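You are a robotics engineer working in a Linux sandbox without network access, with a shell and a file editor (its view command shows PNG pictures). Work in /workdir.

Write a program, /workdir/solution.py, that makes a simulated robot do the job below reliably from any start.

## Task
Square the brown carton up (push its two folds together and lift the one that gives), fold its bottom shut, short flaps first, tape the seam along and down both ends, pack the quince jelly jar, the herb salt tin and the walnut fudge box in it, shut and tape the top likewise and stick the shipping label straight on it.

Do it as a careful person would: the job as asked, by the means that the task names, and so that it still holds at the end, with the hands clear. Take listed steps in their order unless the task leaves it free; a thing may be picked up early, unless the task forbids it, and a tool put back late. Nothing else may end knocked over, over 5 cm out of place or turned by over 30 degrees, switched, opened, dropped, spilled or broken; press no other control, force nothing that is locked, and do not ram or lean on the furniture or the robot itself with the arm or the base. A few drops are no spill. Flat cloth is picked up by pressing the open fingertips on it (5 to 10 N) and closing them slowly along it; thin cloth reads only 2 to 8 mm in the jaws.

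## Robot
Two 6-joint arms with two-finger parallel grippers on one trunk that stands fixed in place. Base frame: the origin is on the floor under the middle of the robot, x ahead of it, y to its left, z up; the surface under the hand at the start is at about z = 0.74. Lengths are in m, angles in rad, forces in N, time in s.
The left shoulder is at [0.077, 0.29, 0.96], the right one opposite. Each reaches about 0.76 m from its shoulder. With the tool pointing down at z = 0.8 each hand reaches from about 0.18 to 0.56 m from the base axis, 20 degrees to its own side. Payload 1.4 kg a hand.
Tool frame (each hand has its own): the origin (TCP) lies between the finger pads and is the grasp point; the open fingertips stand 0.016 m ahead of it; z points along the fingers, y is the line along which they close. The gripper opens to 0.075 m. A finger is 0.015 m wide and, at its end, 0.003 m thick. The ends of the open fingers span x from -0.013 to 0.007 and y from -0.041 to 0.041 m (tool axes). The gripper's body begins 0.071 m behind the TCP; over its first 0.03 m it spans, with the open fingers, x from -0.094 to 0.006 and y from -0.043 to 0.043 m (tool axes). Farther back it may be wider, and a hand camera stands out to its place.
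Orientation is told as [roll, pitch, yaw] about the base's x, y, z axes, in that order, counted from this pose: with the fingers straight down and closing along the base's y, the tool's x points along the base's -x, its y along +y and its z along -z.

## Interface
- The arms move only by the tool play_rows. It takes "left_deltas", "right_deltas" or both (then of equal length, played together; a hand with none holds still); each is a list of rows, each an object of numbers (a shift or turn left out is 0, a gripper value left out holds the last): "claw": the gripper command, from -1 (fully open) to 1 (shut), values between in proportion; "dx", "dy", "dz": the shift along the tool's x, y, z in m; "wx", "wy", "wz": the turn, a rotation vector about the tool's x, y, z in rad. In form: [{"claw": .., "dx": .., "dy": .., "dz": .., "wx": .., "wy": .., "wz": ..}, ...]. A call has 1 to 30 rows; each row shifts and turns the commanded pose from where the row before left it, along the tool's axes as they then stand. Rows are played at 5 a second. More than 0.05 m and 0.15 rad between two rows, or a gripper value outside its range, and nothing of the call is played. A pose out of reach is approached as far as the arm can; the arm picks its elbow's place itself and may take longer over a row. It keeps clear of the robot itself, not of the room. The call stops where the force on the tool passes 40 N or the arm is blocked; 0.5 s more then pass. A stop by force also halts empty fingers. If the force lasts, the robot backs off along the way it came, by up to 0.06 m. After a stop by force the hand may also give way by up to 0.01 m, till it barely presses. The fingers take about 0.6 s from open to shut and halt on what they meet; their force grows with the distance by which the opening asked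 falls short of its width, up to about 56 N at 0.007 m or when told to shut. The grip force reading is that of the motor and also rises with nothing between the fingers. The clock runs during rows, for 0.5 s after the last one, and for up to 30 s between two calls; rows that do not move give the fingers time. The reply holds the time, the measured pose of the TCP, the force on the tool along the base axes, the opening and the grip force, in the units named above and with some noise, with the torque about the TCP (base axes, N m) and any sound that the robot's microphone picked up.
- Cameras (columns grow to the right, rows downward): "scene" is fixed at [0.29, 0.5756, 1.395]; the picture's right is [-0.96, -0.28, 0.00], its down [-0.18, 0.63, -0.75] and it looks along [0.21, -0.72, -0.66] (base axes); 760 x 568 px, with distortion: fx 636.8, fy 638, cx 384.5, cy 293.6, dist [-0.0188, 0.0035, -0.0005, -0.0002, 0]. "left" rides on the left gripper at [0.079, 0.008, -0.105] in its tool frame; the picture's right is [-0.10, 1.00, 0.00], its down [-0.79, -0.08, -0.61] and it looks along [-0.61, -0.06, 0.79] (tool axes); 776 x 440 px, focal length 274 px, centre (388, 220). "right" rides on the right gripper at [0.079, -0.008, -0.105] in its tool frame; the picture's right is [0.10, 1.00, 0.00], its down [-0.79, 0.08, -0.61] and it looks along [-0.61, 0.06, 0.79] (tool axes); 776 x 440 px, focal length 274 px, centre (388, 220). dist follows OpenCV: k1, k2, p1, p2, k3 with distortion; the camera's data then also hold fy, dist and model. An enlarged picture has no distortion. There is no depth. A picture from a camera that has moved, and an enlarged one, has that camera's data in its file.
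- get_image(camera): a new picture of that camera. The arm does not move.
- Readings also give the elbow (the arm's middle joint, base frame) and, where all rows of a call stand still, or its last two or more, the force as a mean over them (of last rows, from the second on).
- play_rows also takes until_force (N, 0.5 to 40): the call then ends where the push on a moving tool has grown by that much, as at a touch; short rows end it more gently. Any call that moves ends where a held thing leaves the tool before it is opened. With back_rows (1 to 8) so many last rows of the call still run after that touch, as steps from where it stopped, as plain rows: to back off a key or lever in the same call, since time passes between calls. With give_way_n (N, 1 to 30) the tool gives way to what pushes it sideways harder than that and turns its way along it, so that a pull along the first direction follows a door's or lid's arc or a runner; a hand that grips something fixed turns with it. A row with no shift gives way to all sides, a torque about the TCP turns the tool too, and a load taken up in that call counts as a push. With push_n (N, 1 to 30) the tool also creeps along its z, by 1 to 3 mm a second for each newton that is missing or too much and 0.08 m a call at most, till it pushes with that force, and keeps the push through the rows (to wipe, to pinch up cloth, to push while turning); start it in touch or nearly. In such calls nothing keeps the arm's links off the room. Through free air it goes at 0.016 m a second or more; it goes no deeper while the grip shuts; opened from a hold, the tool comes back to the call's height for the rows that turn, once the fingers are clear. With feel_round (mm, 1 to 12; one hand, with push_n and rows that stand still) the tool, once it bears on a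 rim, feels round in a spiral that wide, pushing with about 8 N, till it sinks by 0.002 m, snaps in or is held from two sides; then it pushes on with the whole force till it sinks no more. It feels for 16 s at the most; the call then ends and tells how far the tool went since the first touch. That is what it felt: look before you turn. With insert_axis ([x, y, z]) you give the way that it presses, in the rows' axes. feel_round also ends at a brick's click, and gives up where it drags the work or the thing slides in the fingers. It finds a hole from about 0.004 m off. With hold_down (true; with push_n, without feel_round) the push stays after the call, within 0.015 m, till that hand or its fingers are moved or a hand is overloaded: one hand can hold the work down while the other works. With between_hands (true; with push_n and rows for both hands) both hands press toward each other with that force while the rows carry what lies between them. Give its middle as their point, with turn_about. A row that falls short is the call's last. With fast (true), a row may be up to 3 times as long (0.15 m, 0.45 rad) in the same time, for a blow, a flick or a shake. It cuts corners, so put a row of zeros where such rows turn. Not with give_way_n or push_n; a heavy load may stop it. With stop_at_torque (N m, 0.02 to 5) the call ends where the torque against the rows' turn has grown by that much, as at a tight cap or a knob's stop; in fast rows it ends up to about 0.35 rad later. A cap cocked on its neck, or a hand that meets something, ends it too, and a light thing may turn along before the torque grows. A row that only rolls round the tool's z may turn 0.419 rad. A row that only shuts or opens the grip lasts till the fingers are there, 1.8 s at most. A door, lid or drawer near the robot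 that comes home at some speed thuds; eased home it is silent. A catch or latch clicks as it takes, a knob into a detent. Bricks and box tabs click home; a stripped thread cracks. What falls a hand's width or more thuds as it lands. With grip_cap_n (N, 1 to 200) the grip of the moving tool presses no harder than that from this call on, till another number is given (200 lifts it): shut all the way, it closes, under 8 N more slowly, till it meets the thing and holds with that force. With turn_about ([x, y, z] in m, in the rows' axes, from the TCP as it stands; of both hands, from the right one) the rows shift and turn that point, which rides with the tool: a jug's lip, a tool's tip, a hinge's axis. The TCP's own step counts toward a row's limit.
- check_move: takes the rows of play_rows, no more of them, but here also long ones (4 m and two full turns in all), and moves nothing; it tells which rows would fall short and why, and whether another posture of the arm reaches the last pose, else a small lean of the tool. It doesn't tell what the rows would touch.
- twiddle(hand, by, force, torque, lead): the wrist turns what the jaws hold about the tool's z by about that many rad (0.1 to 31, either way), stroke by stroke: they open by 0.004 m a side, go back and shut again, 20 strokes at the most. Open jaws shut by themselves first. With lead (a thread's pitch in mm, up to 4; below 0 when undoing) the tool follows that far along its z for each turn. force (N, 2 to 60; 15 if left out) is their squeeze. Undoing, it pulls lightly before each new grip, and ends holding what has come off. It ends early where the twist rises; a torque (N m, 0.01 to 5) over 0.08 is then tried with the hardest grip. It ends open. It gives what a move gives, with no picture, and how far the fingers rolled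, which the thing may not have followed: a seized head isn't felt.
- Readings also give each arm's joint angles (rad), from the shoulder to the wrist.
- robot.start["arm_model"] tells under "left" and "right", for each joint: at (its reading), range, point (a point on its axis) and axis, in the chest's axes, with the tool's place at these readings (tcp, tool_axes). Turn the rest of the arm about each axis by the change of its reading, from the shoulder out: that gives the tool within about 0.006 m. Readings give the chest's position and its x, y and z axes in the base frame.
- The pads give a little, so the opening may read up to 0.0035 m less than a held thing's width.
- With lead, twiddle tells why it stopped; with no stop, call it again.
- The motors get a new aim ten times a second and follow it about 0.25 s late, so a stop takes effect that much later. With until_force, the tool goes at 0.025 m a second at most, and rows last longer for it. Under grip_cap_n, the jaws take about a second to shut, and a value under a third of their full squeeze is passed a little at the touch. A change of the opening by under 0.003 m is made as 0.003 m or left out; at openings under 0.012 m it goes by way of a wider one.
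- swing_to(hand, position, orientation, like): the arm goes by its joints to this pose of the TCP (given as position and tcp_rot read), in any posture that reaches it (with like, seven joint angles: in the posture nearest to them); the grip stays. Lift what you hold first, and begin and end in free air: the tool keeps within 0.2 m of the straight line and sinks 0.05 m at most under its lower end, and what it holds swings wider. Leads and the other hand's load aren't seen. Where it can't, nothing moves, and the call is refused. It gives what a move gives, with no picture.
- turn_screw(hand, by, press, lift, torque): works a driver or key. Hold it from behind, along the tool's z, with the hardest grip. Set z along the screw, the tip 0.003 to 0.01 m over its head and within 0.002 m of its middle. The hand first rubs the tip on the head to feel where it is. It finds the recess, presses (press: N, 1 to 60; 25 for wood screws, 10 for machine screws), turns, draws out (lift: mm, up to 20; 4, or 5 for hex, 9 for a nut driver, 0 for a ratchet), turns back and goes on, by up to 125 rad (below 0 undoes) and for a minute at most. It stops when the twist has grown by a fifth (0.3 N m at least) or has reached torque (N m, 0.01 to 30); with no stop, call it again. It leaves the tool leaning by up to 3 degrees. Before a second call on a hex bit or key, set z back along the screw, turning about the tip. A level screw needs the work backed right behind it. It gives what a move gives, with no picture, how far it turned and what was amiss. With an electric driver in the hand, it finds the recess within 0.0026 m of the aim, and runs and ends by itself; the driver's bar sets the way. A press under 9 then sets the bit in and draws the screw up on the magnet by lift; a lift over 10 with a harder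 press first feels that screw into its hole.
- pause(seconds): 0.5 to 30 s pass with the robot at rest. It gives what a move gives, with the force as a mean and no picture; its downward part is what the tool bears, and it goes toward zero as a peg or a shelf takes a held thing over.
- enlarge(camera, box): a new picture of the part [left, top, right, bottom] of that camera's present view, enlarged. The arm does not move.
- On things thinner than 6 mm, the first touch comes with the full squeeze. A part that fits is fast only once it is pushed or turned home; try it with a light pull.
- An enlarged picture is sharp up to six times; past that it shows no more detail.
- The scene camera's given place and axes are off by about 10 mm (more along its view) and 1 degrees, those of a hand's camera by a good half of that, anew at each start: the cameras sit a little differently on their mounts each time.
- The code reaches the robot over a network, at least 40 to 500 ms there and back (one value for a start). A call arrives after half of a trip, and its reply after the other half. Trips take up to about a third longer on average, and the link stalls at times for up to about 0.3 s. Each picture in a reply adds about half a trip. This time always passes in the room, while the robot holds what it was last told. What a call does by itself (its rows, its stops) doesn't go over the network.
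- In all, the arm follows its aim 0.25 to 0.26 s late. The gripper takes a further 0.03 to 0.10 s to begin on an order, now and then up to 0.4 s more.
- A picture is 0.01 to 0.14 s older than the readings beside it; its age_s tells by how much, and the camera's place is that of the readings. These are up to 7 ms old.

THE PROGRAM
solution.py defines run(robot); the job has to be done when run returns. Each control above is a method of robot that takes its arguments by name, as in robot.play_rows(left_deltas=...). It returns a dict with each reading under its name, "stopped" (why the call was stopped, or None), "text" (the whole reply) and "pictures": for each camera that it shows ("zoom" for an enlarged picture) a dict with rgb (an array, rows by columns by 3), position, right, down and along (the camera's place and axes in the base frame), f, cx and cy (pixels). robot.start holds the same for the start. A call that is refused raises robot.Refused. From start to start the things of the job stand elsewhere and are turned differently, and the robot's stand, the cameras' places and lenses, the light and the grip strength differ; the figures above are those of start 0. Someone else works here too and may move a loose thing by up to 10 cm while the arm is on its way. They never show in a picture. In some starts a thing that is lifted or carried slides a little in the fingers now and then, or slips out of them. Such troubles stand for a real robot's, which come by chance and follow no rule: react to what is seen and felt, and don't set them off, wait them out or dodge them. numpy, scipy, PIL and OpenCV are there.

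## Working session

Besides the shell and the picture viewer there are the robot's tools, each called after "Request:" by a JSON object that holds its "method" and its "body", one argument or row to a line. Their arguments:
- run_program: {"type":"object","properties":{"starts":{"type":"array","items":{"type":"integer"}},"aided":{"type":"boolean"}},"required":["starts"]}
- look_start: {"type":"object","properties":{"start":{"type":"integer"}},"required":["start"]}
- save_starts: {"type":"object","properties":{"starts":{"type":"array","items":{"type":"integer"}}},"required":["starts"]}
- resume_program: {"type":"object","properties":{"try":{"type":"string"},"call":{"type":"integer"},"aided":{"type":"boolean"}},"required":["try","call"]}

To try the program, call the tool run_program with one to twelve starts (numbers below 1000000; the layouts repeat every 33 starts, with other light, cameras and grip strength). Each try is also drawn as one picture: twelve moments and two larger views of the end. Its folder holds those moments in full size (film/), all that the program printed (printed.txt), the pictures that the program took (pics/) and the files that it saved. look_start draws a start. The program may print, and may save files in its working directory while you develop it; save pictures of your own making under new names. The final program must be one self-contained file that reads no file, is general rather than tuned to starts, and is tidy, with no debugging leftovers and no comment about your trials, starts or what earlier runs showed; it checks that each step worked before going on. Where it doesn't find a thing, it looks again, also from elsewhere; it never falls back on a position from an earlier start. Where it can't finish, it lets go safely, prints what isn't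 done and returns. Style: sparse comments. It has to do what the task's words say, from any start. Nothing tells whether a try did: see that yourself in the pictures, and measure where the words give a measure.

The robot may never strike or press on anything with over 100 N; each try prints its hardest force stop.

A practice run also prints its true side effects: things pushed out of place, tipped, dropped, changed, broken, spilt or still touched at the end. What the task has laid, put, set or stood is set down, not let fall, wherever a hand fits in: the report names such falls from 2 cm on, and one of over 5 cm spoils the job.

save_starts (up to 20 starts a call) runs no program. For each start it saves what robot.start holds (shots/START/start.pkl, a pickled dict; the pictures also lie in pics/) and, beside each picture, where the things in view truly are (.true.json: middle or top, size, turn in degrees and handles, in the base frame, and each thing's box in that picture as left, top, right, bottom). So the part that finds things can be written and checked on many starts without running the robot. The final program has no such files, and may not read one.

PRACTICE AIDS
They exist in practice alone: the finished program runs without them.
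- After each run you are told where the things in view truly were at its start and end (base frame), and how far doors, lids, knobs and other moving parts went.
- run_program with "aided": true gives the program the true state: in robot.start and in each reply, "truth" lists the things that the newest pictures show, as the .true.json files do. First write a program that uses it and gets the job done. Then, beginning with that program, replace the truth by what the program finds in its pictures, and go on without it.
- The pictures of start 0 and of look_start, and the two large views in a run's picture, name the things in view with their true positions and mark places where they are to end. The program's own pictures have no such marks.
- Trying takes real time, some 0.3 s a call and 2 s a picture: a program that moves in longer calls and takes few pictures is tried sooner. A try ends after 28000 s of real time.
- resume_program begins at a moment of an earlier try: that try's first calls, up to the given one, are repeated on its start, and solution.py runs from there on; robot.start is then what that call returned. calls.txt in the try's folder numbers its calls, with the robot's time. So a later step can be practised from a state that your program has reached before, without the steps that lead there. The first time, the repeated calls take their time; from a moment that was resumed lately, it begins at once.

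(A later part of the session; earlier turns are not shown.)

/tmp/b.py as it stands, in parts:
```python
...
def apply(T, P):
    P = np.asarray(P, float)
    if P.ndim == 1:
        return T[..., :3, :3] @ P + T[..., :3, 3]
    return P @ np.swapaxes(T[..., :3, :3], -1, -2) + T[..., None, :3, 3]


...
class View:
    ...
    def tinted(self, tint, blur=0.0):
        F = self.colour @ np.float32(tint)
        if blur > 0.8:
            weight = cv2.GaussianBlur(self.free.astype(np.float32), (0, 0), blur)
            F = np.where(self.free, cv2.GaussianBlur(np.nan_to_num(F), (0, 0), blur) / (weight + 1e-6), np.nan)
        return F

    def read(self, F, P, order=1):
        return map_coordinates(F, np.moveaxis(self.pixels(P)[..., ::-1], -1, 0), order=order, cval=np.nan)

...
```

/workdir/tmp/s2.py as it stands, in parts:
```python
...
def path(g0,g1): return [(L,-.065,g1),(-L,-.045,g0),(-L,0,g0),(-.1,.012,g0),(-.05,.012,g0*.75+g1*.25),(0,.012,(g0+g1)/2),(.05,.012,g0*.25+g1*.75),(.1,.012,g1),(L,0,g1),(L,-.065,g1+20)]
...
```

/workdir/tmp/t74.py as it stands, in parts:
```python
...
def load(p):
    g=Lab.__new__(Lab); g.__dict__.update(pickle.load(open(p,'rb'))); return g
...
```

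```bash
cd /workdir && cat > tmp/t80.py <<'EOF'
"""where the tape lies across the seam (mm), seen from the scene camera, against the seen lid"""
import sys,os,glob,re; os.environ['DRY']='1'; sys.path.insert(0,'/workdir/dev')
from lab import *
import __main__, lab
__main__.__dict__.update({k:v for k,v in lab.__dict__.items() if not k.startswith('__')})
allm=[]
for pat in sys.argv[1:]:
  for f in sorted(glob.glob(f'/workdir/runs/{pat}/tape_*_21_*.pkl')):
    views,F,lengths,t=pickle.load(open(f,'rb')); v=views[0]
    ys=np.arange(-.06,.0601,.001); out=[]
    for x in (-.09,-.045,0,.045,.09):
        P=apply(F,np.stack(np.meshgrid(x+np.arange(-2,3)*.002,ys,[0]),-1)[:,:,0])
        r=np.nanmean(v.read(v.tinted((1,0,0),1),P),1); base=np.nanmedian(np.r_[r[:8],r[-8:]]); on=ys[r>base+.12]
        out.append((on.min()*1000,on.max()*1000) if len(on)>10 else (np.nan,np.nan))
    out=np.array(out); print(f.split('/')[3],f.split('/')[4][5:8],'mid',out.mean(1).round(),'w',np.nanmedian(np.diff(out)).round(), '<<<' if np.nanmax(abs(out.mean(1)))>9 else ''); allm.append(out.mean(1))
print(np.nanmean(allm,0),np.nanstd(allm,0))
EOF
python tmp/t80.py '099_*' '098_*' '097_*' 2>/dev/null
```

```text
099_start181 309 mid [1. 1. 1. 1. 1.] w 46.0 
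099_start181 568 mid [2. 1. 1. 1. 1.] w 46.0 
099_start200 323 mid [1. 1. 1. 1. 1.] w 47.0 
099_start200 591 mid [2. 1. 1. 1. 1.] w 47.0 
099_start204 269 mid [-2. -2. -1. -1. -0.] w 47.0 
099_start204 547 mid [-0. -0. -0. -1. -1.] w 47.0 
099_start217 277 mid [-0. -0. -0. -0.  0.] w 47.0 
099_start217 544 mid [-0. -0.  1.  1.  2.] w 47.0 
099_start218 324 mid [2. 3. 3. 4. 4.] w 47.0 
099_start218 607 mid [2. 2. 2. 1. 1.] w 47.0 
099_start219 289 mid [  2.   2.   2. -22. -13.] w 46.0 <<<
099_start219 559 mid [  1.   1.   1.   1. -36.] w 47.0 <<<
099_start220 321 mid [2. 2. 2. 2. 2.] w 46.0 
099_start220 589 mid [ 1.  1.  1. nan 11.] w 47.0 <<<
099_start220 681 mid [1. 1. 0. 0. 0.] w 46.0 
099_start221 348 mid [-1. -0. -0. -0.  0.] w 47.0 
099_start221 623 mid [ -0.  -0. -12.  nan  nan] w 47.0 <<<
099_start221 713 mid [-0. -0. -0. -0. -0.] w 47.0 
099_start224 321 mid [1. 1. 1. 0. 0.] w 47.0 
099_start224 581 mid [-0. -0. -0. -0. -1.] w 47.0 
099_start225 296 mid [ 1.  1.  1.  0. -0.] w 46.0 
099_start225 579 mid [0. 0. 0. 0. 0.] w 46.0 
099_start226 414 mid [2. 2. 2. 2. 1.] w 47.0 
098_start175 327 mid [3. 3. 2. 2. 2.] w 46.0 
098_start175 580 mid [2. 2. 1. 1. 1.] w 47.0 
098_start176 309 mid [-1. -0. nan nan nan] w 47.0 
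098_start176 598 mid [  1.  -0.  -1. -23.  nan] w 47.0 <<<
098_start181 275 mid [1. 1. 1. 1. 1.] w 46.0 
098_start181 362 mid [2. 2. 2. 2. 1.] w 47.0 
098_start181 447 mid [2. 2. 2. 2. 1.] w 47.0 
098_start181 535 mid [-0. -0. -1. -1. -1.] w 46.0 
098_start181 806 mid [ 1.  1.  0. -0. -1.] w 46.0 
098_start201 278 mid [-1. -1. -0. -0. -0.] w 47.0 
098_start201 568 mid [ 1.  1. -0. -0. -1.] w 47.0 
098_start205 300 mid [1. 1. 1. 1. 1.] w 47.0 
098_start205 559 mid [1. 1. 1. 1. 1.] w 47.0 
098_start207 325 mid [1. 1. 1. 1. 1.] w 46.0 
098_start207 601 mid [ 1.  0. -0. -1. -1.] w 46.0 
098_start211 284 mid [1. 1. 1. 1. 1.] w 47.0 
098_start211 545 mid [-0.  1.  2.  3.  4.] w 47.0 
098_start212 290 mid [2. 2. 2. 2. 2.] w 47.0 
098_start212 552 mid [1. 1. 1. 1. 1.] w 47.0 
098_start217 275 mid [-0. -0. -0. -0. -0.] w 47.0 
098_start217 377 mid [-0. -0. -0. -0. -0.] w 47.0 
098_start217 647 mid [-0.  1.  1.  1.  1.] w 47.0 
097_start167 319 mid [0. 0. 0. 1. 1.] w 46.0 
097_start167 574 mid [1. 1. 1. 1. 1.] w 46.0 
097_start168 281 mid [1. 1. 1. 1. 1.] w 46.0 
097_start168 546 mid [ 1.  1. -0. -0. -1.] w 47.0 
097_start169 362 mid [1. 1. 2. 2. 1.] w 46.0 
097_start170 285 mid [1. 1. 1. 1. 1.] w 47.0 
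097_start170 547 mid [ 0. -0. -0. -0. -0.] w 47.0 
097_start175 313 mid [3. 3. 3. 2. 2.] w 47.0 
097_start176 305 mid [ -0.   0. -46.  nan  nan] w 46.0 <<<
097_start176 391 mid [  0.   0. -19.  nan  nan] w 46.0 <<<
097_start179 295 mid [2. 2. 2. 2. 2.] w 47.0 
097_start179 592 mid [-0.  0.  1.  1.  1.] w 47.0 
097_start181 309 mid [nan nan nan nan nan] w nan 
097_start181 403 mid [nan nan nan nan nan] w nan 
097_start182 306 mid [-1. -1. -1. -0. -0.] w 47.0 
097_start182 591 mid [-0. -0. -0. -0. -0.] w 47.0 
097_start183 382 mid [-1. -0. -0.  0.  0.] w 46.0 
097_start183 632 mid [-0. -0.  0.  0.  1.] w 47.0 
097_start185 315 mid [1. 1. 1. 1. 1.] w 46.0 
097_start185 585 mid [ 1.  1.  1.  0. -0.] w 47.0 
097_start187 366 mid [1. 1. 1. 1. 1.] w 46.0 
097_start187 635 mid [1. 1. 1. 0. 0.] w 46.0 
[ 0.423  0.438 -0.75  -0.333 -0.25 ] [1.001 0.926 6.495 4.278 5.308]
```

```bash
cd /workdir && ls && wc -l src/*.py && cat tmp/build.py && cat solution.py | head -30
```

```text
dev
pics
runs
shots
solution.py
src
start0
tmp
   163 src/a_geom.py
   296 src/b_arm.py
   307 src/c_rig.py
   105 src/d_things.py
   175 src/e_camera.py
   151 src/f_survey.py
   152 src/g_seeing.py
   419 src/h_carton.py
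   164 src/i_shut.py
   189 src/j_pack.py
   212 src/k_tape.py
   109 src/l_label.py
   290 src/m_job.py
  2732 total
"""builds the self-contained solution: python tmp/build.py [out]"""
import glob,re,sys,ast
src=[open(f).read().strip('\n') for f in sorted(glob.glob('/workdir/src/[a-z]_*.py'))]
text='\n\n\n'.join(src)+'\n'
lines=[l for l in text.split('\n') if not re.match(r'\s*(rig|self)\.(debug\w*|mark)\(',l)]
text='\n'.join(lines)
ast.parse(text)
for k,l in enumerate(lines):
    if len(l)>120: print('long',k+1,len(l),l.strip()[:70])
    if re.search(r'debug|mark\(',l): print('left',k+1,l)
open(sys.argv[1] if len(sys.argv)>1 else '/workdir/solution.py','w').write(text)
print(len(lines),'lines')
import sys; sys.path.insert(0,'/workdir/dev')
from lab import *
OPT['roller']=2
def run(robot): start(robot,[8],'099_start220/mark_s7')
```

```bash
cd /workdir && cat src/k_tape.py
```

```text
# ---------------------------------------------------------------- taping

# The roller's way: mm along the seam, mm over the lid, the handle's rise in degrees, N along, N up, and rows.
FAR_HALF = np.array([
    (-150, -48, 82, 0, 0, 0), (-135, -48, 84, 0, 0, 3), (-120.5, -48, 84, 1.5, 0, 4), (-120.5, -48, 84, 5.5, .5, 5),
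    (-120.5, -35, 84, 5.5, .8, 3), (-120.5, -24, 84, 5.5, .7, 3), (-120.5, -14, 84, 5.5, .5, 3),
    (-120.5, -14, 84, 1.5, .5, 3), (-118.5, 6, 84, 1.5, .3, 3), (-110, 9, 83, 1.5, -.5, 2), (-110, 8.4, 82, 2.7, -5, 3),
    (-110, 9, 82, 1, -.5, 3), (-97, 13, 80, 1, 0, 3), (-97, 12, 80, .5, -6, 3), (-70, 12, 74, .5, -6, 4)])
NEAR_HALF = np.array([
    FAR_HALF[-1], (0, 12, 56, .5, -6, 7), (50, 12, 48, .5, -6, 5), (98, 12, 43, .5, -6, 5), (100, 12, 42, .5, -2, 2),
    (110, 8.4, 42, 0, -1.5, 2), (110, 8.4, 42, -1.8, -5, 3), (111, 9, 41, 0, -1, 3), (121.5, 3, 39, 0, -.3, 2),
    (120.5, -13, 35, -1, -.3, 3), (120.5, -13, 35, -5.5, -.6, 4), (120.5, -23, 31, -5.5, -.8, 3),
    (120.5, -33, 30, -5.5, -.8, 3), (120.5, -43, 30, -5.5, -.8, 3)])
CUTS = np.array([NEAR_HALF[-1], *((120.5, -46, rise, -4.5, -.3, 3) for rise in range(38, 69, 6))])
BACKHAND = pose(ry(-rad(20)) @ axes(-EZ, EX), [-.045, -.017, .008]) @ shift(-TIP)
FOREHANDS = pose(ry(-rad(np.arange(10, 36, 6.0))) @ axes(-EZ, -EX), [-.06, -.017, .012]) @ shift(-TIP)


def gun_at(along, up, rise):
    """The gun's frame in the lid's."""
    R = ry(-rad(rise)) @ np.array([[-1.0, 0, 0], [0, 0, 1], [0, 1, 0]])
    return pose(R, np.array([along, 0, up]) / 1000) @ shift(-ROLLER)


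def backhand_merit(rig, G):
    return rig['right'].best_of(BACKHAND[None], over(rig, 'gun', G), hand_points(.055), room=0.02)[1]


def reach_gun(rig):
    """Where the tape gun cannot be gripped as it lies, a fingertip swings its handle round toward the arm."""
    arm, hub = rig['right'], shift([.037, .0075, 0])
    for _ in range(6):
        G = rig.places['gun']
        askew = wrap(heading(G[:3, 3] - base_of('right')) - heading(G[:3, 0]))
        if askew < 1 and arm.best_of(FOREHANDS, over(rig, 'gun', G), hand_points(.055))[1] > 0.2:
            return G
        guns = G @ hub @ pose(rz(np.sign(askew) * rad([-12, 0, 18, 36]))) @ inv(hub)
        tips = guns @ shift([-.075, np.sign(askew) * .012 - .017, .026])
        stages = [(T, rig.solids(gun=solids_of('gun', gun))) for T, gun in zip(tips[1:], guns[1:])]
        stages += [(raised(tips[0], up), rig.solids()) for up in (0, .05)]
        path = tips @ arm.choose('swing the tape gun round', stages, lambda R: 0.4 * np.arccos(-R[:, 2, 2]))
        rig.travel(right=raised(path[0], 0.05), jaws={'right': 0})
        rig.move(right=path, step=0.012)
        rig.note('gun', guns[-1])
        rig.move(right=[between(path[-1], path[-2], 0.5), raised(path[-2], 0.06)], step=0.02)
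        rig.see('gun', 'right', closely=True)
    raise Failed('the tape gun lies out of reach')


def stage_gun(rig):
    """Lays the tape gun aside, turned so that the right hand can take it as it has to for taping."""
    G, points = reach_gun(rig), points_of('gun')
    x, y, yaw = grid(np.arange(.3, .53, .02), np.arange(-.74, -.5, .02), rad(np.arange(0, 61, 10)))
    spots = pose(rz(yaw), np.c_[x, y, 0 * x + TABLE])
    P = apply(spots, points[::2])
    busy = rings(SPOT[False], .2, [TABLE])
    if rig.carton.angle == FLAT:
        busy = np.vstack([busy, apply(flat_goal(rig), [[.3, -.1, 0], [.3, 0, 0], [.26, .12, 0]])])
    away = np.linalg.norm(P[:, :, None, :2] - busy[:, :2], axis=3).min((1, 2))
    cost = 8 * np.maximum(0, 0.1 - away) + np.hypot(x - .37, y + .66)
    cost += 99 * ((rig.on_table(apply(spots, [.03, 0, 0])) < 0.05) | (rig.room(P, ['gun']).min(1) < 0.02))
    best = (-9, None, None)
    for k in np.argsort(cost)[:150]:
        if 1 - cost[k] > best[0] and (merit := backhand_merit(rig, spots[k])) > 0.3:
            stages = over(rig, 'gun', spots[k]) + over(rig, 'gun', G)
            j, other = rig['right'].best_of(FOREHANDS, stages, hand_points(.055))
            best = max(best, (min(merit, other) - cost[k], spots[k], j), key=lambda plan: plan[0])
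    need(best[0] > -1, 'there is no room for the tape gun')
    pick_up(rig, 'right', 'gun', FOREHANDS, 0.1 * np.abs(np.arange(len(FOREHANDS)) - best[2]))
    if rig.home is None:
        rig.home = rig.places['gun']
    put_down(rig, 'right', best[1])
    rig.movable.discard('gun')


def clear_home(rig):
    """Where the carton stands in the tape gun's own place, a fingertip pushes it off."""
    c, P = rig.carton, apply(rig.home, points_of('gun'))
    wall = c.lid() @ pose(rz(np.pi), [.01, SHORT / 2 + CARD, -.06])
    onward, before = wall[:3, 1], wall @ shift(-EY * 0.02)
    ways = np.arange(0, 0.101, 0.01)[:, None] * onward
    gaps = np.min([distance(solid, P - ways[:, None]) for solid in c.solids().values()], (0, 2))
    way = ways[np.argmax(np.minimum(gaps, 0.025))]
    if gaps[0] > 0.012 or not c.upright() or rig.room(c.points() + way, ['carton']).min() < 0.01:
        return
    moved = c.but(shift(way) @ c.frame)
    stages = [(before, rig.solids()), (wall, rig.solids()), (shift(way) @ wall, rig.solids(carton=moved.solids()))]
    H = rig['right'].choose('push the carton', stages, lambda R: 0.5 * np.arccos(R[:, 1, 2]))
    rig.travel(right=before @ H, jaws={'right': 0})
    rig.confirm(0.012)
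    rig.expect(moved)
    rig.move(right=wall @ H, step=0.01, pushes={'right': onward * 2})
    rig.move(right=shift(way) @ wall @ H, step=0.01, pushes={'right': onward * 3})
    rig.move(right=before @ H, step=0.02, pushes={'right': 0 * EZ})
    rig.review()


def return_gun(rig):
    clear_home(rig)
    reach_gun(rig)
    stages = over(rig, 'gun', rig.home)
    merits = [rig['right'].best_of(H[None], stages, hand_points(.055))[1] for H in FOREHANDS]
    pick_up(rig, 'right', 'gun', FOREHANDS, -np.array(merits))
    put_down(rig, 'right', rig.home)


def gun_sweep(rig, lid, H, legs, margin=0.0):
    """The right arm and the gun as solids at each leg, as they stand and, with a margin, as they are told to."""
    arm, sweep, (width, _, _, weight, centre) = rig['right'], [], GRIPS['gun']
    for *place, along, up, _ in legs:
        G = lid @ gun_at(*place)
        q = arm.angles(G @ H)
        asked = leaning('right', q - arm.offsets, lid[:3, :3] @ [along, 0, up], apply(inv(H), ROLLER))
        asked = leaning('right', asked, EZ * weight, apply(inv(H), centre))
        sweep.append({**arm_solids('right', q, width, arm.footing), **solids_of('gun', G),
                      **told(grown(arm_solids('right', asked, width), margin))})
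    return sweep


def roll_on(rig, lid, H, legs):
    """Goes from the first leg to the last, and lets the arm catch up after each."""
    for start, (*place, along, up, rows) in zip(legs, legs[1:]):
        path = [lid @ gun_at(*point) @ H for point in np.linspace(start[:3], place, int(rows) + 1)[1:]]
        rig.play({'right': path}, pushes={'right': lid[:3, :3] @ [along, 0, up]})
        rig.debug_roller(lid, H, place, along, up)


def cut_tape(rig, lid, H):
    """Tips the gun till the blade is heard to cut, and draws it off the wall."""
    for legs in zip(CUTS, CUTS[1:]):
        roll_on(rig, lid, H, legs)
        if rig.sounds[-1:] == ['snap'] and legs[1][2] > 45:
            break
    along, up, rise = legs[1][:3]
    roll_on(rig, lid, H, [legs[1], (along, up, rise, 0, 0, 3), (along + 25, up, rise, 0, 0, 4)])


def hold_aside(rig, lid, H):
    """The left hand leaves the seam and holds the carton by the far edge of its lid."""
    arm, P = rig['left'], lid @ shift([.06, -.06, 0])
    sweep = gun_sweep(rig, lid, H, NEAR_HALF[:1])
    sweep += gun_sweep(rig, lid, H, [*NEAR_HALF[[2, 5, 8, 11, 13]], CUTS[5]], 0.025)
    hold = arm.choose('hold the carton', [(P, {**rig.solids(), **solids}, -EZ * 15) for solids in sweep],
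                      lambda R: 0.4 * np.arccos(-R[:, 2, 2]) + 0.3 * np.abs(R[:, 2, 1]))
    rig.press(left=0 * EZ)
    rig.move(left=raised(arm.aim, 0.025))
    arm.point = TIP
    rig.travel(left=raised(P @ hold, 0.025), jaws={'left': 0})
    rig.move(left=P @ hold, step=0.01, pushes={'left': -EZ * 3})
    rig.press(left=-EZ * 15)


def tape_cover(views, F, lengths):
    """How much of a stretch along the frame's x is seen to be redder than the card beside it; nan if out of sight."""
    along, across = np.meshgrid(lengths, (-.055, .055, -.008, .008))
    P, rises = apply(F, np.stack([along, across, 0 * along], -1)), []
    for view in views:
        if unit(view.eye - F[:3, 3]) @ F[:3, 2] > 0.3:
            red = view.read(view.tinted((1, 0, 0), 1), P)
            red[red < 0.12] = np.nan  # grey: glare, or an arm
            rises.append(red[2:] - np.fmin(*red[:2]))
    rises = np.ma.masked_invalid(rises).max(0) if rises else None
    return np.nan if rises is None or rises.count() < 0.7 * rises.size else (rises > 0.12).mean()


def taped(rig):
    """Whether tape is seen all along the seam and down both ends."""
    lid = rig.see_carton(rig.carton).lid()
    views = rig.glance(rig.carton.points())
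    for hand, way, lengths in (('right', 0, np.arange(-.1, .101, .01)), ('right', -1, np.arange(-.005, .0151, .004)),
                               ('left', 1, np.arange(-.015, .0051, .004))):
        F = lid @ pose(ry(way * np.pi / 2), [way * (LONG / 2 + CARD), 0, -.025 * abs(way)])
        for aside in (0, .5, -.5):
            if not tape_cover(views, F, lengths) >= 0.8:
                views += rig.visit(hand, F[:3, 3], aside * F[:3, 1] - F[:3, 2] - 0.7 * EZ, 0.26)
        rig.debug_tape(views, F, lengths)
        if tape_cover(views, F, lengths) < 0.8:
            return False
    return True


def tape(rig):
    """Shuts the long flaps and runs one strip up the far wall, along the seam and down the near wall."""
    if backhand_merit(rig, rig.places['gun']) < 0.15:
        stage_gun(rig)
    lid = rig.carton.lid()
    lid = hold_shut(rig, gun_sweep(rig, lid, BACKHAND, FAR_HALF[[1, 6, 9, -1]])).lid()
    H = pick_up(rig, 'right', 'gun', BACKHAND[None])
    rig['right'].point = apply(inv(H), ROLLER)
    rig.travel(right=lid @ gun_at(*FAR_HALF[0, :3]) @ H)
    rig.settle('right')
    rig.press(left=-EZ * 17)
    rig.mark('ready%d' % rig.carton.upright())
    lay_strip(rig, lid, H)


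def lay_strip(rig, lid, H):
    rig.sounds.clear()
    roll_on(rig, lid, H, FAR_HALF)
    hold_aside(rig, lid, H)
    roll_on(rig, lid, H, NEAR_HALF[:-1])
    whole = 'snap' not in rig.sounds
    roll_on(rig, lid, H, NEAR_HALF[-2:])
    cut_tape(rig, lid, H)
    rig.debug('cut')
    rig.press(left=0 * EZ)
    rig.move(left=raised(rig['left'].aim, 0.02) @ shift(-EZ * 0.02), step=0.012)
    rig.debug('lifted')
    rig.travel(left=REST['left'])
    rig.debug('left gone')
    put_down(rig, 'right', rig.places['gun'])
    need(taped(rig) and whole, 'the tape does not run all the way')
```

```bash
cd /workdir && cat src/m_job.py && cat tmp/lab_solution.py
```

```text
# ---------------------------------------------------------------- the job

VISITS = (('right', [.3, .8, -.8]), ('left', [.3, -.8, -.7]), ('right', [.6, .2, -1]))


class Job(Rig):
    """The arms, and what is known of the things on the table."""

    def __init__(self, robot):
        super().__init__(robot)
        self.places, self.carton, self.outcomes, self.views = {}, None, (), []
        self.table = self.width = self.home = self.label = None
        self.movable = {'carton', 'gun', *GOODS}

    def survey(self):
        views, angles, scenes = look_around(self)
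        flat = calibrate(self, views, angles)
        self.believe(Carton(planar(*flat), FLAT))
        parts = flat_carton(flat)
        for name, middle in (('gun', (.42, -.48)), *((name, (.47, .1)) for name in (*GOODS, 'label'))):
            x = find(views[::2], name, middle, 0.28)[0]
            x = fit(views, appearance(name), x, (.01, .01, .1), (.005, .003))[0]
            self.note(name, planar(*x))
            parts += appearance(name)(x)
        self.scene_fix = align_scene(scenes, parts, self.carton.middle())
        self.table, self.width, self.things['others'] = map_table(views, self.things, self.carton.middle()[:2])

    def on_table(self, P):
        """How far the points lie inside the table's edges."""
        x, y, _ = np.moveaxis(apply(inv(self.table), P), -1, 0)
        return np.minimum(x, np.minimum(y, self.width - y))

    def room(self, P, without=()):
        """How far the points lie from all things."""
        return np.min([distance(solid, P) for name, solid in self.solids(None, without).items() if name != 'table'], 0)

    def believe(self, carton):
        self.carton, self.things['carton'] = carton, carton.solids()

    def note(self, name, T):
        if name == 'label':
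            T = T @ pose(rz(np.pi * (T[0, 0] < 0)))
            self.things['sheet'] = {'': box(T, [-.06, -.042, .055], [.06, .042, .088])}
        self.places[name], self.things[name] = T, solids_of(name, T)

    def glance(self, around):
        """Views of the points from the scene camera, and from each hand that happens to have them in sight."""
        views = [self.view('scene', around)]
        for hand, arm in self.arms.items():
            Y = apply(inv(arm.now() @ arm.mount @ arm.lens), around)
            if (np.abs(Y[:, :2]) < Y[:, 2:] * [1.3, .75]).all(1).mean() > 0.3:
                views.append(self.view(hand))
        return views

    def visit(self, hand, target, direction, distance):
        """A view of the target from a free hand, which then goes back; none if it cannot get there."""
        back = self[hand].aim
        if self[hand].push.any() or len(self[hand].load):
            return []
        try:
            self.travel(**{hand: view_pose(self, hand, target, direction, distance)})
        except Failed:
            return []
        view = self.view(hand)
        self.travel(**{hand: back})
        return [view]

    def see(self, name, hand, closely=False):
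        """Finds a loose thing again, first where it was, then all round, from other sides and tipped over."""
        def search(look, radius):
            found, share = find(views, look, x[:2], radius)
            taken = any(distance(self.things[other][''], [*found[:2], TABLE + .02]) < 0.01
                        for other in GOODS if other != name and other in self.things and other in self.places)
            return found, share * (not taken), look

        look = 'lying ' + name if lies(self.places[name]) else name
        T = self.places[name] @ inv(LYING.get(look, np.eye(4)))
        x, middle = np.r_[T[:2, 3], heading(T[:3, 0])], T[:3, 3] + EZ * 0.04
        views = self.visit(hand, middle, [.4, 0, -1], 0.22) if closely else [self.view(hand)]
        found, share = fit(views, appearance(look), x, (.02, .02, .2 if SYMMETRY[look] else 1e-6))[:2]
        for radius, side in ((.12, None), (.15, 0), (.25, .5), (.25, -.5)):
            if share > 0.5:
                break
            views += [self.view('scene', middle + shell([-radius] * 3, [radius] * 3, 1))] if side is None else \
                self.visit(hand, middle, [.4, side, -1], 0.36)
            looks = [look] if side is None else [look for look in (name, 'lying ' + name) if look in SYMMETRY]
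            found, share, look = max((search(look, radius) for look in looks), key=lambda result: result[1])
        need(share > 0.35, f'the {name} is not to be seen')
        yaw = x[2] + (wrap(found[2] - x[2], SYMMETRY[look]) if SYMMETRY[look] else 0)
        self.note(name, planar(*found[:2], yaw) @ LYING.get(look, np.eye(4)))
        return self.places[name]

    def see_carton(self, *guesses):
        """Finds the carton in one of the guessed states; looks from other sides as long as it is in doubt."""
        P, middle = guesses[0].points(), guesses[0].middle()
        self.views = views = self.glance(middle + (P - middle) * 1.7)
        visits = iter(VISITS)
        while True:
            fits = [fit_carton(views, c, 0) for c in guesses]
            if len(fits) > 1 or fits[0][1] < 0.58:
                fits += [fit_carton(views, c, 0.13) for c in guesses]
            carton, share, error = max(fits, key=lambda found: found[1])
            self.debug_fit(views, guesses, 0, carton, share, error)
            if share > 0.42:
                self.believe(carton)
            if share > 0.53 and error < 0.0035:
                break
            target = carton.middle() if share > 0.42 else middle
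            more = next(filter(None, (self.visit(hand, target, direction, 0.36) for hand, direction in visits)), None)
            if not more:
                break
            views += more
        need(share > 0.42, 'the carton is not to be seen as it should stand')
        return carton

    def expect(self, *outcomes):
        """Notes how the carton may come out of what the hands are about to do."""
        self.outcomes = outcomes

    def review(self):
        """Looks how the carton has come out."""
        self.believe(self.outcomes[0])
        self.see_carton(*self.outcomes)

    def confirm(self, within=0.008):
        """Makes sure that the carton is still where the hands were sent."""
        before = self.carton.frame
        need((np.array(gap(self.see_carton(self.carton).frame, before)) < [within, 0.08]).all(), 'the carton has moved')
        return self.carton


def let_be(rig):
    """Sets down what is held, lets go of the carton and draws the hands back."""
    rig.things['carton'] = {(k, name): solid for k, c in enumerate([rig.carton, *rig.outcomes])
                            for name, solid in c.solids().items()}
    dropped = {arm.held[0]: hand for hand, arm in rig.arms.items() if arm.lost_load()}
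    for name, hand in dropped.items():
        G = rig[hand].now() @ inv(rig[hand].held[1])
        rig.note(name, planar(*G[:2, 3], heading(G[:3, 0])))
        rig[hand].carry()
    for hand in sorted(HANDS, key=lambda hand: rig[hand].held is not None):
        arm = rig[hand]
        with suppress(Failed):
            rig.press(**{hand: 0 * EZ})
            if not arm.held:
                let_go(rig, hand, min(OPEN, arm.width + 0.025 * (arm.jaws < 0.001 < arm.width)))
            rig.move(**{hand: raised(arm.aim, .05) if arm.held else raised(arm.aim, .01) @ shift(-EZ * .05)}, step=.02)
        with suppress(Failed):
            if arm.held:
                put_down(rig, hand, rig.places[arm.held[0]])
            rig.travel(**{hand: REST[hand]})
    for name, hand in dropped.items():
        with suppress(Failed):
            rig.see(name, hand, closely=True)
    if any(arm.lost_load() for arm in rig.arms.values()):
        let_be(rig)


def persist(rig, action, done=None, tries=5):
    """Repeats an action till its aim is seen to be reached, or it runs through; a hitch means a fresh start."""
    reason = 'it does not come out as it should'
    for _ in range(tries):
        if done and done(rig.carton):
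            return
        try:
            rig.expect()
            action(rig)
            if not done:
                return
        except Failed as hitch:
            reason = str(hitch)
            rig.debug('HITCH ' + reason)
            print(f'Starting afresh, since {reason}.')
            let_be(rig)
            rig.see_carton(rig.carton, *rig.outcomes)
    need(done and done(rig.carton), reason)


def lay_flat_open(rig):
    flat = flat_goal(rig)
    sliding = sum(gap(flat, rig.carton.frame)) > 0.001
    make_room(rig, flat, sliding)
    if sliding:
        slide_flat(rig, flat)
    open_up(rig)


def square(rig):
    def on_end(c):
        return abs(c.frame[2, 1]) > 0.7

    def next_step(rig):
        c = rig.carton
        if on_end(c) and at_spot(c, SPOT[False], 0.045, 30):
            square_up(rig)
        elif on_end(c):
            shift_carton(rig, SPOT[False])
        elif c.angle > rad(33):
            stand_up(rig)
            rig.mark('stood')
        else:
            lay_flat_open(rig)
            rig.mark('half')

    persist(rig, next_step, lambda c: on_end(c) and rad(85) < c.angle < rad(99), 16)


def straighten(rig, spot, *leeway):
    """Brings the carton to a spot, or as near to it as it will go."""
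    with suppress(Failed):
        persist(rig, lambda rig: shift_carton(rig, spot), lambda c: at_spot(c, spot, *leeway), 3)


def in_place(action):
    """The action, done after the carton has been brought back to its spot, if it has strayed and is still open."""
    def prepared(rig):
        place = SPOT[rig.carton.upright()], 0.022, 7
        if bend_of(rig.carton, FRONT) < 70 and not at_spot(rig.carton, *place):
            straighten(rig, *place)
            rig.travel(**REST)
        action(rig)
    return prepared


def shut(rig):
    def fold(rig):
        straighten(rig, *([SPOT[True]] if upright else [SQUARED, 0.022, 9]))
        if not fold_short_flaps(rig) and upright:
            splay(rig, FRONT)
            splay(rig, BACK)

    upright = rig.carton.upright()
    persist(rig, fold, lambda c: min(bend_of(c, flap) for flap in SHORTS) > 60)
    rig.mark('short%d' % upright)
    straighten(rig, SPOT[upright])
    persist(rig, in_place(bend_front_flap))
    persist(rig, in_place(bend_back_flap))


def seal(rig):
    try:
        persist(rig, in_place(tape))
    except Failed:
        if not (min(bend_of(rig.carton, flap) for flap in (FRONT, BACK)) > 85 and taped(rig)):
            raise


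def pack(rig):
    straighten(rig, SPOT[True])
    for name in STOWAGE:
        persist(rig, lambda rig: stow(rig, name), lambda c: name not in rig.places)


def label(rig):
    persist(rig, stick_label)
    check_label(rig)


def finish(rig):
    persist(rig, return_gun, lambda c: (np.array(gap(rig.places['gun'], rig.home)) < [0.03, 0.3]).all())
    rig.travel(**REST)


STEPS = [('look round', lambda rig: rig.survey()),
         ('lay the tape gun ready', lambda rig: persist(rig, stage_gun)),
         ('square the carton up', square),
         ('fold the bottom shut', shut),
         ('tape the bottom', seal),
         ('turn the carton over', lambda rig: persist(rig, turn_over, lambda c: turned_over(rig))),
         ('pack the goods', pack),
         ('fold the top shut', shut),
         ('tape the top', seal),
         ('stick the label on', label),
         ('put the tape gun back', finish)]


def run(robot):
    rig = Job(robot)
    for k, (_, step) in enumerate(STEPS):
        try:
            step(rig)
        except Exception as trouble:
            left = [name for name, _ in STEPS[k:]]
            with suppress(Exception):
                let_be(rig)
                finish(rig)
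                left.pop()
            print(f'Stopped, since {trouble}. Not done: {", ".join(left) or "nothing"}.')
            return
    print('The carton is packed, taped and labelled.')
import sys; sys.path.insert(0,'/workdir/dev')
from lab import *
def run(robot): start(robot,range(11))
```

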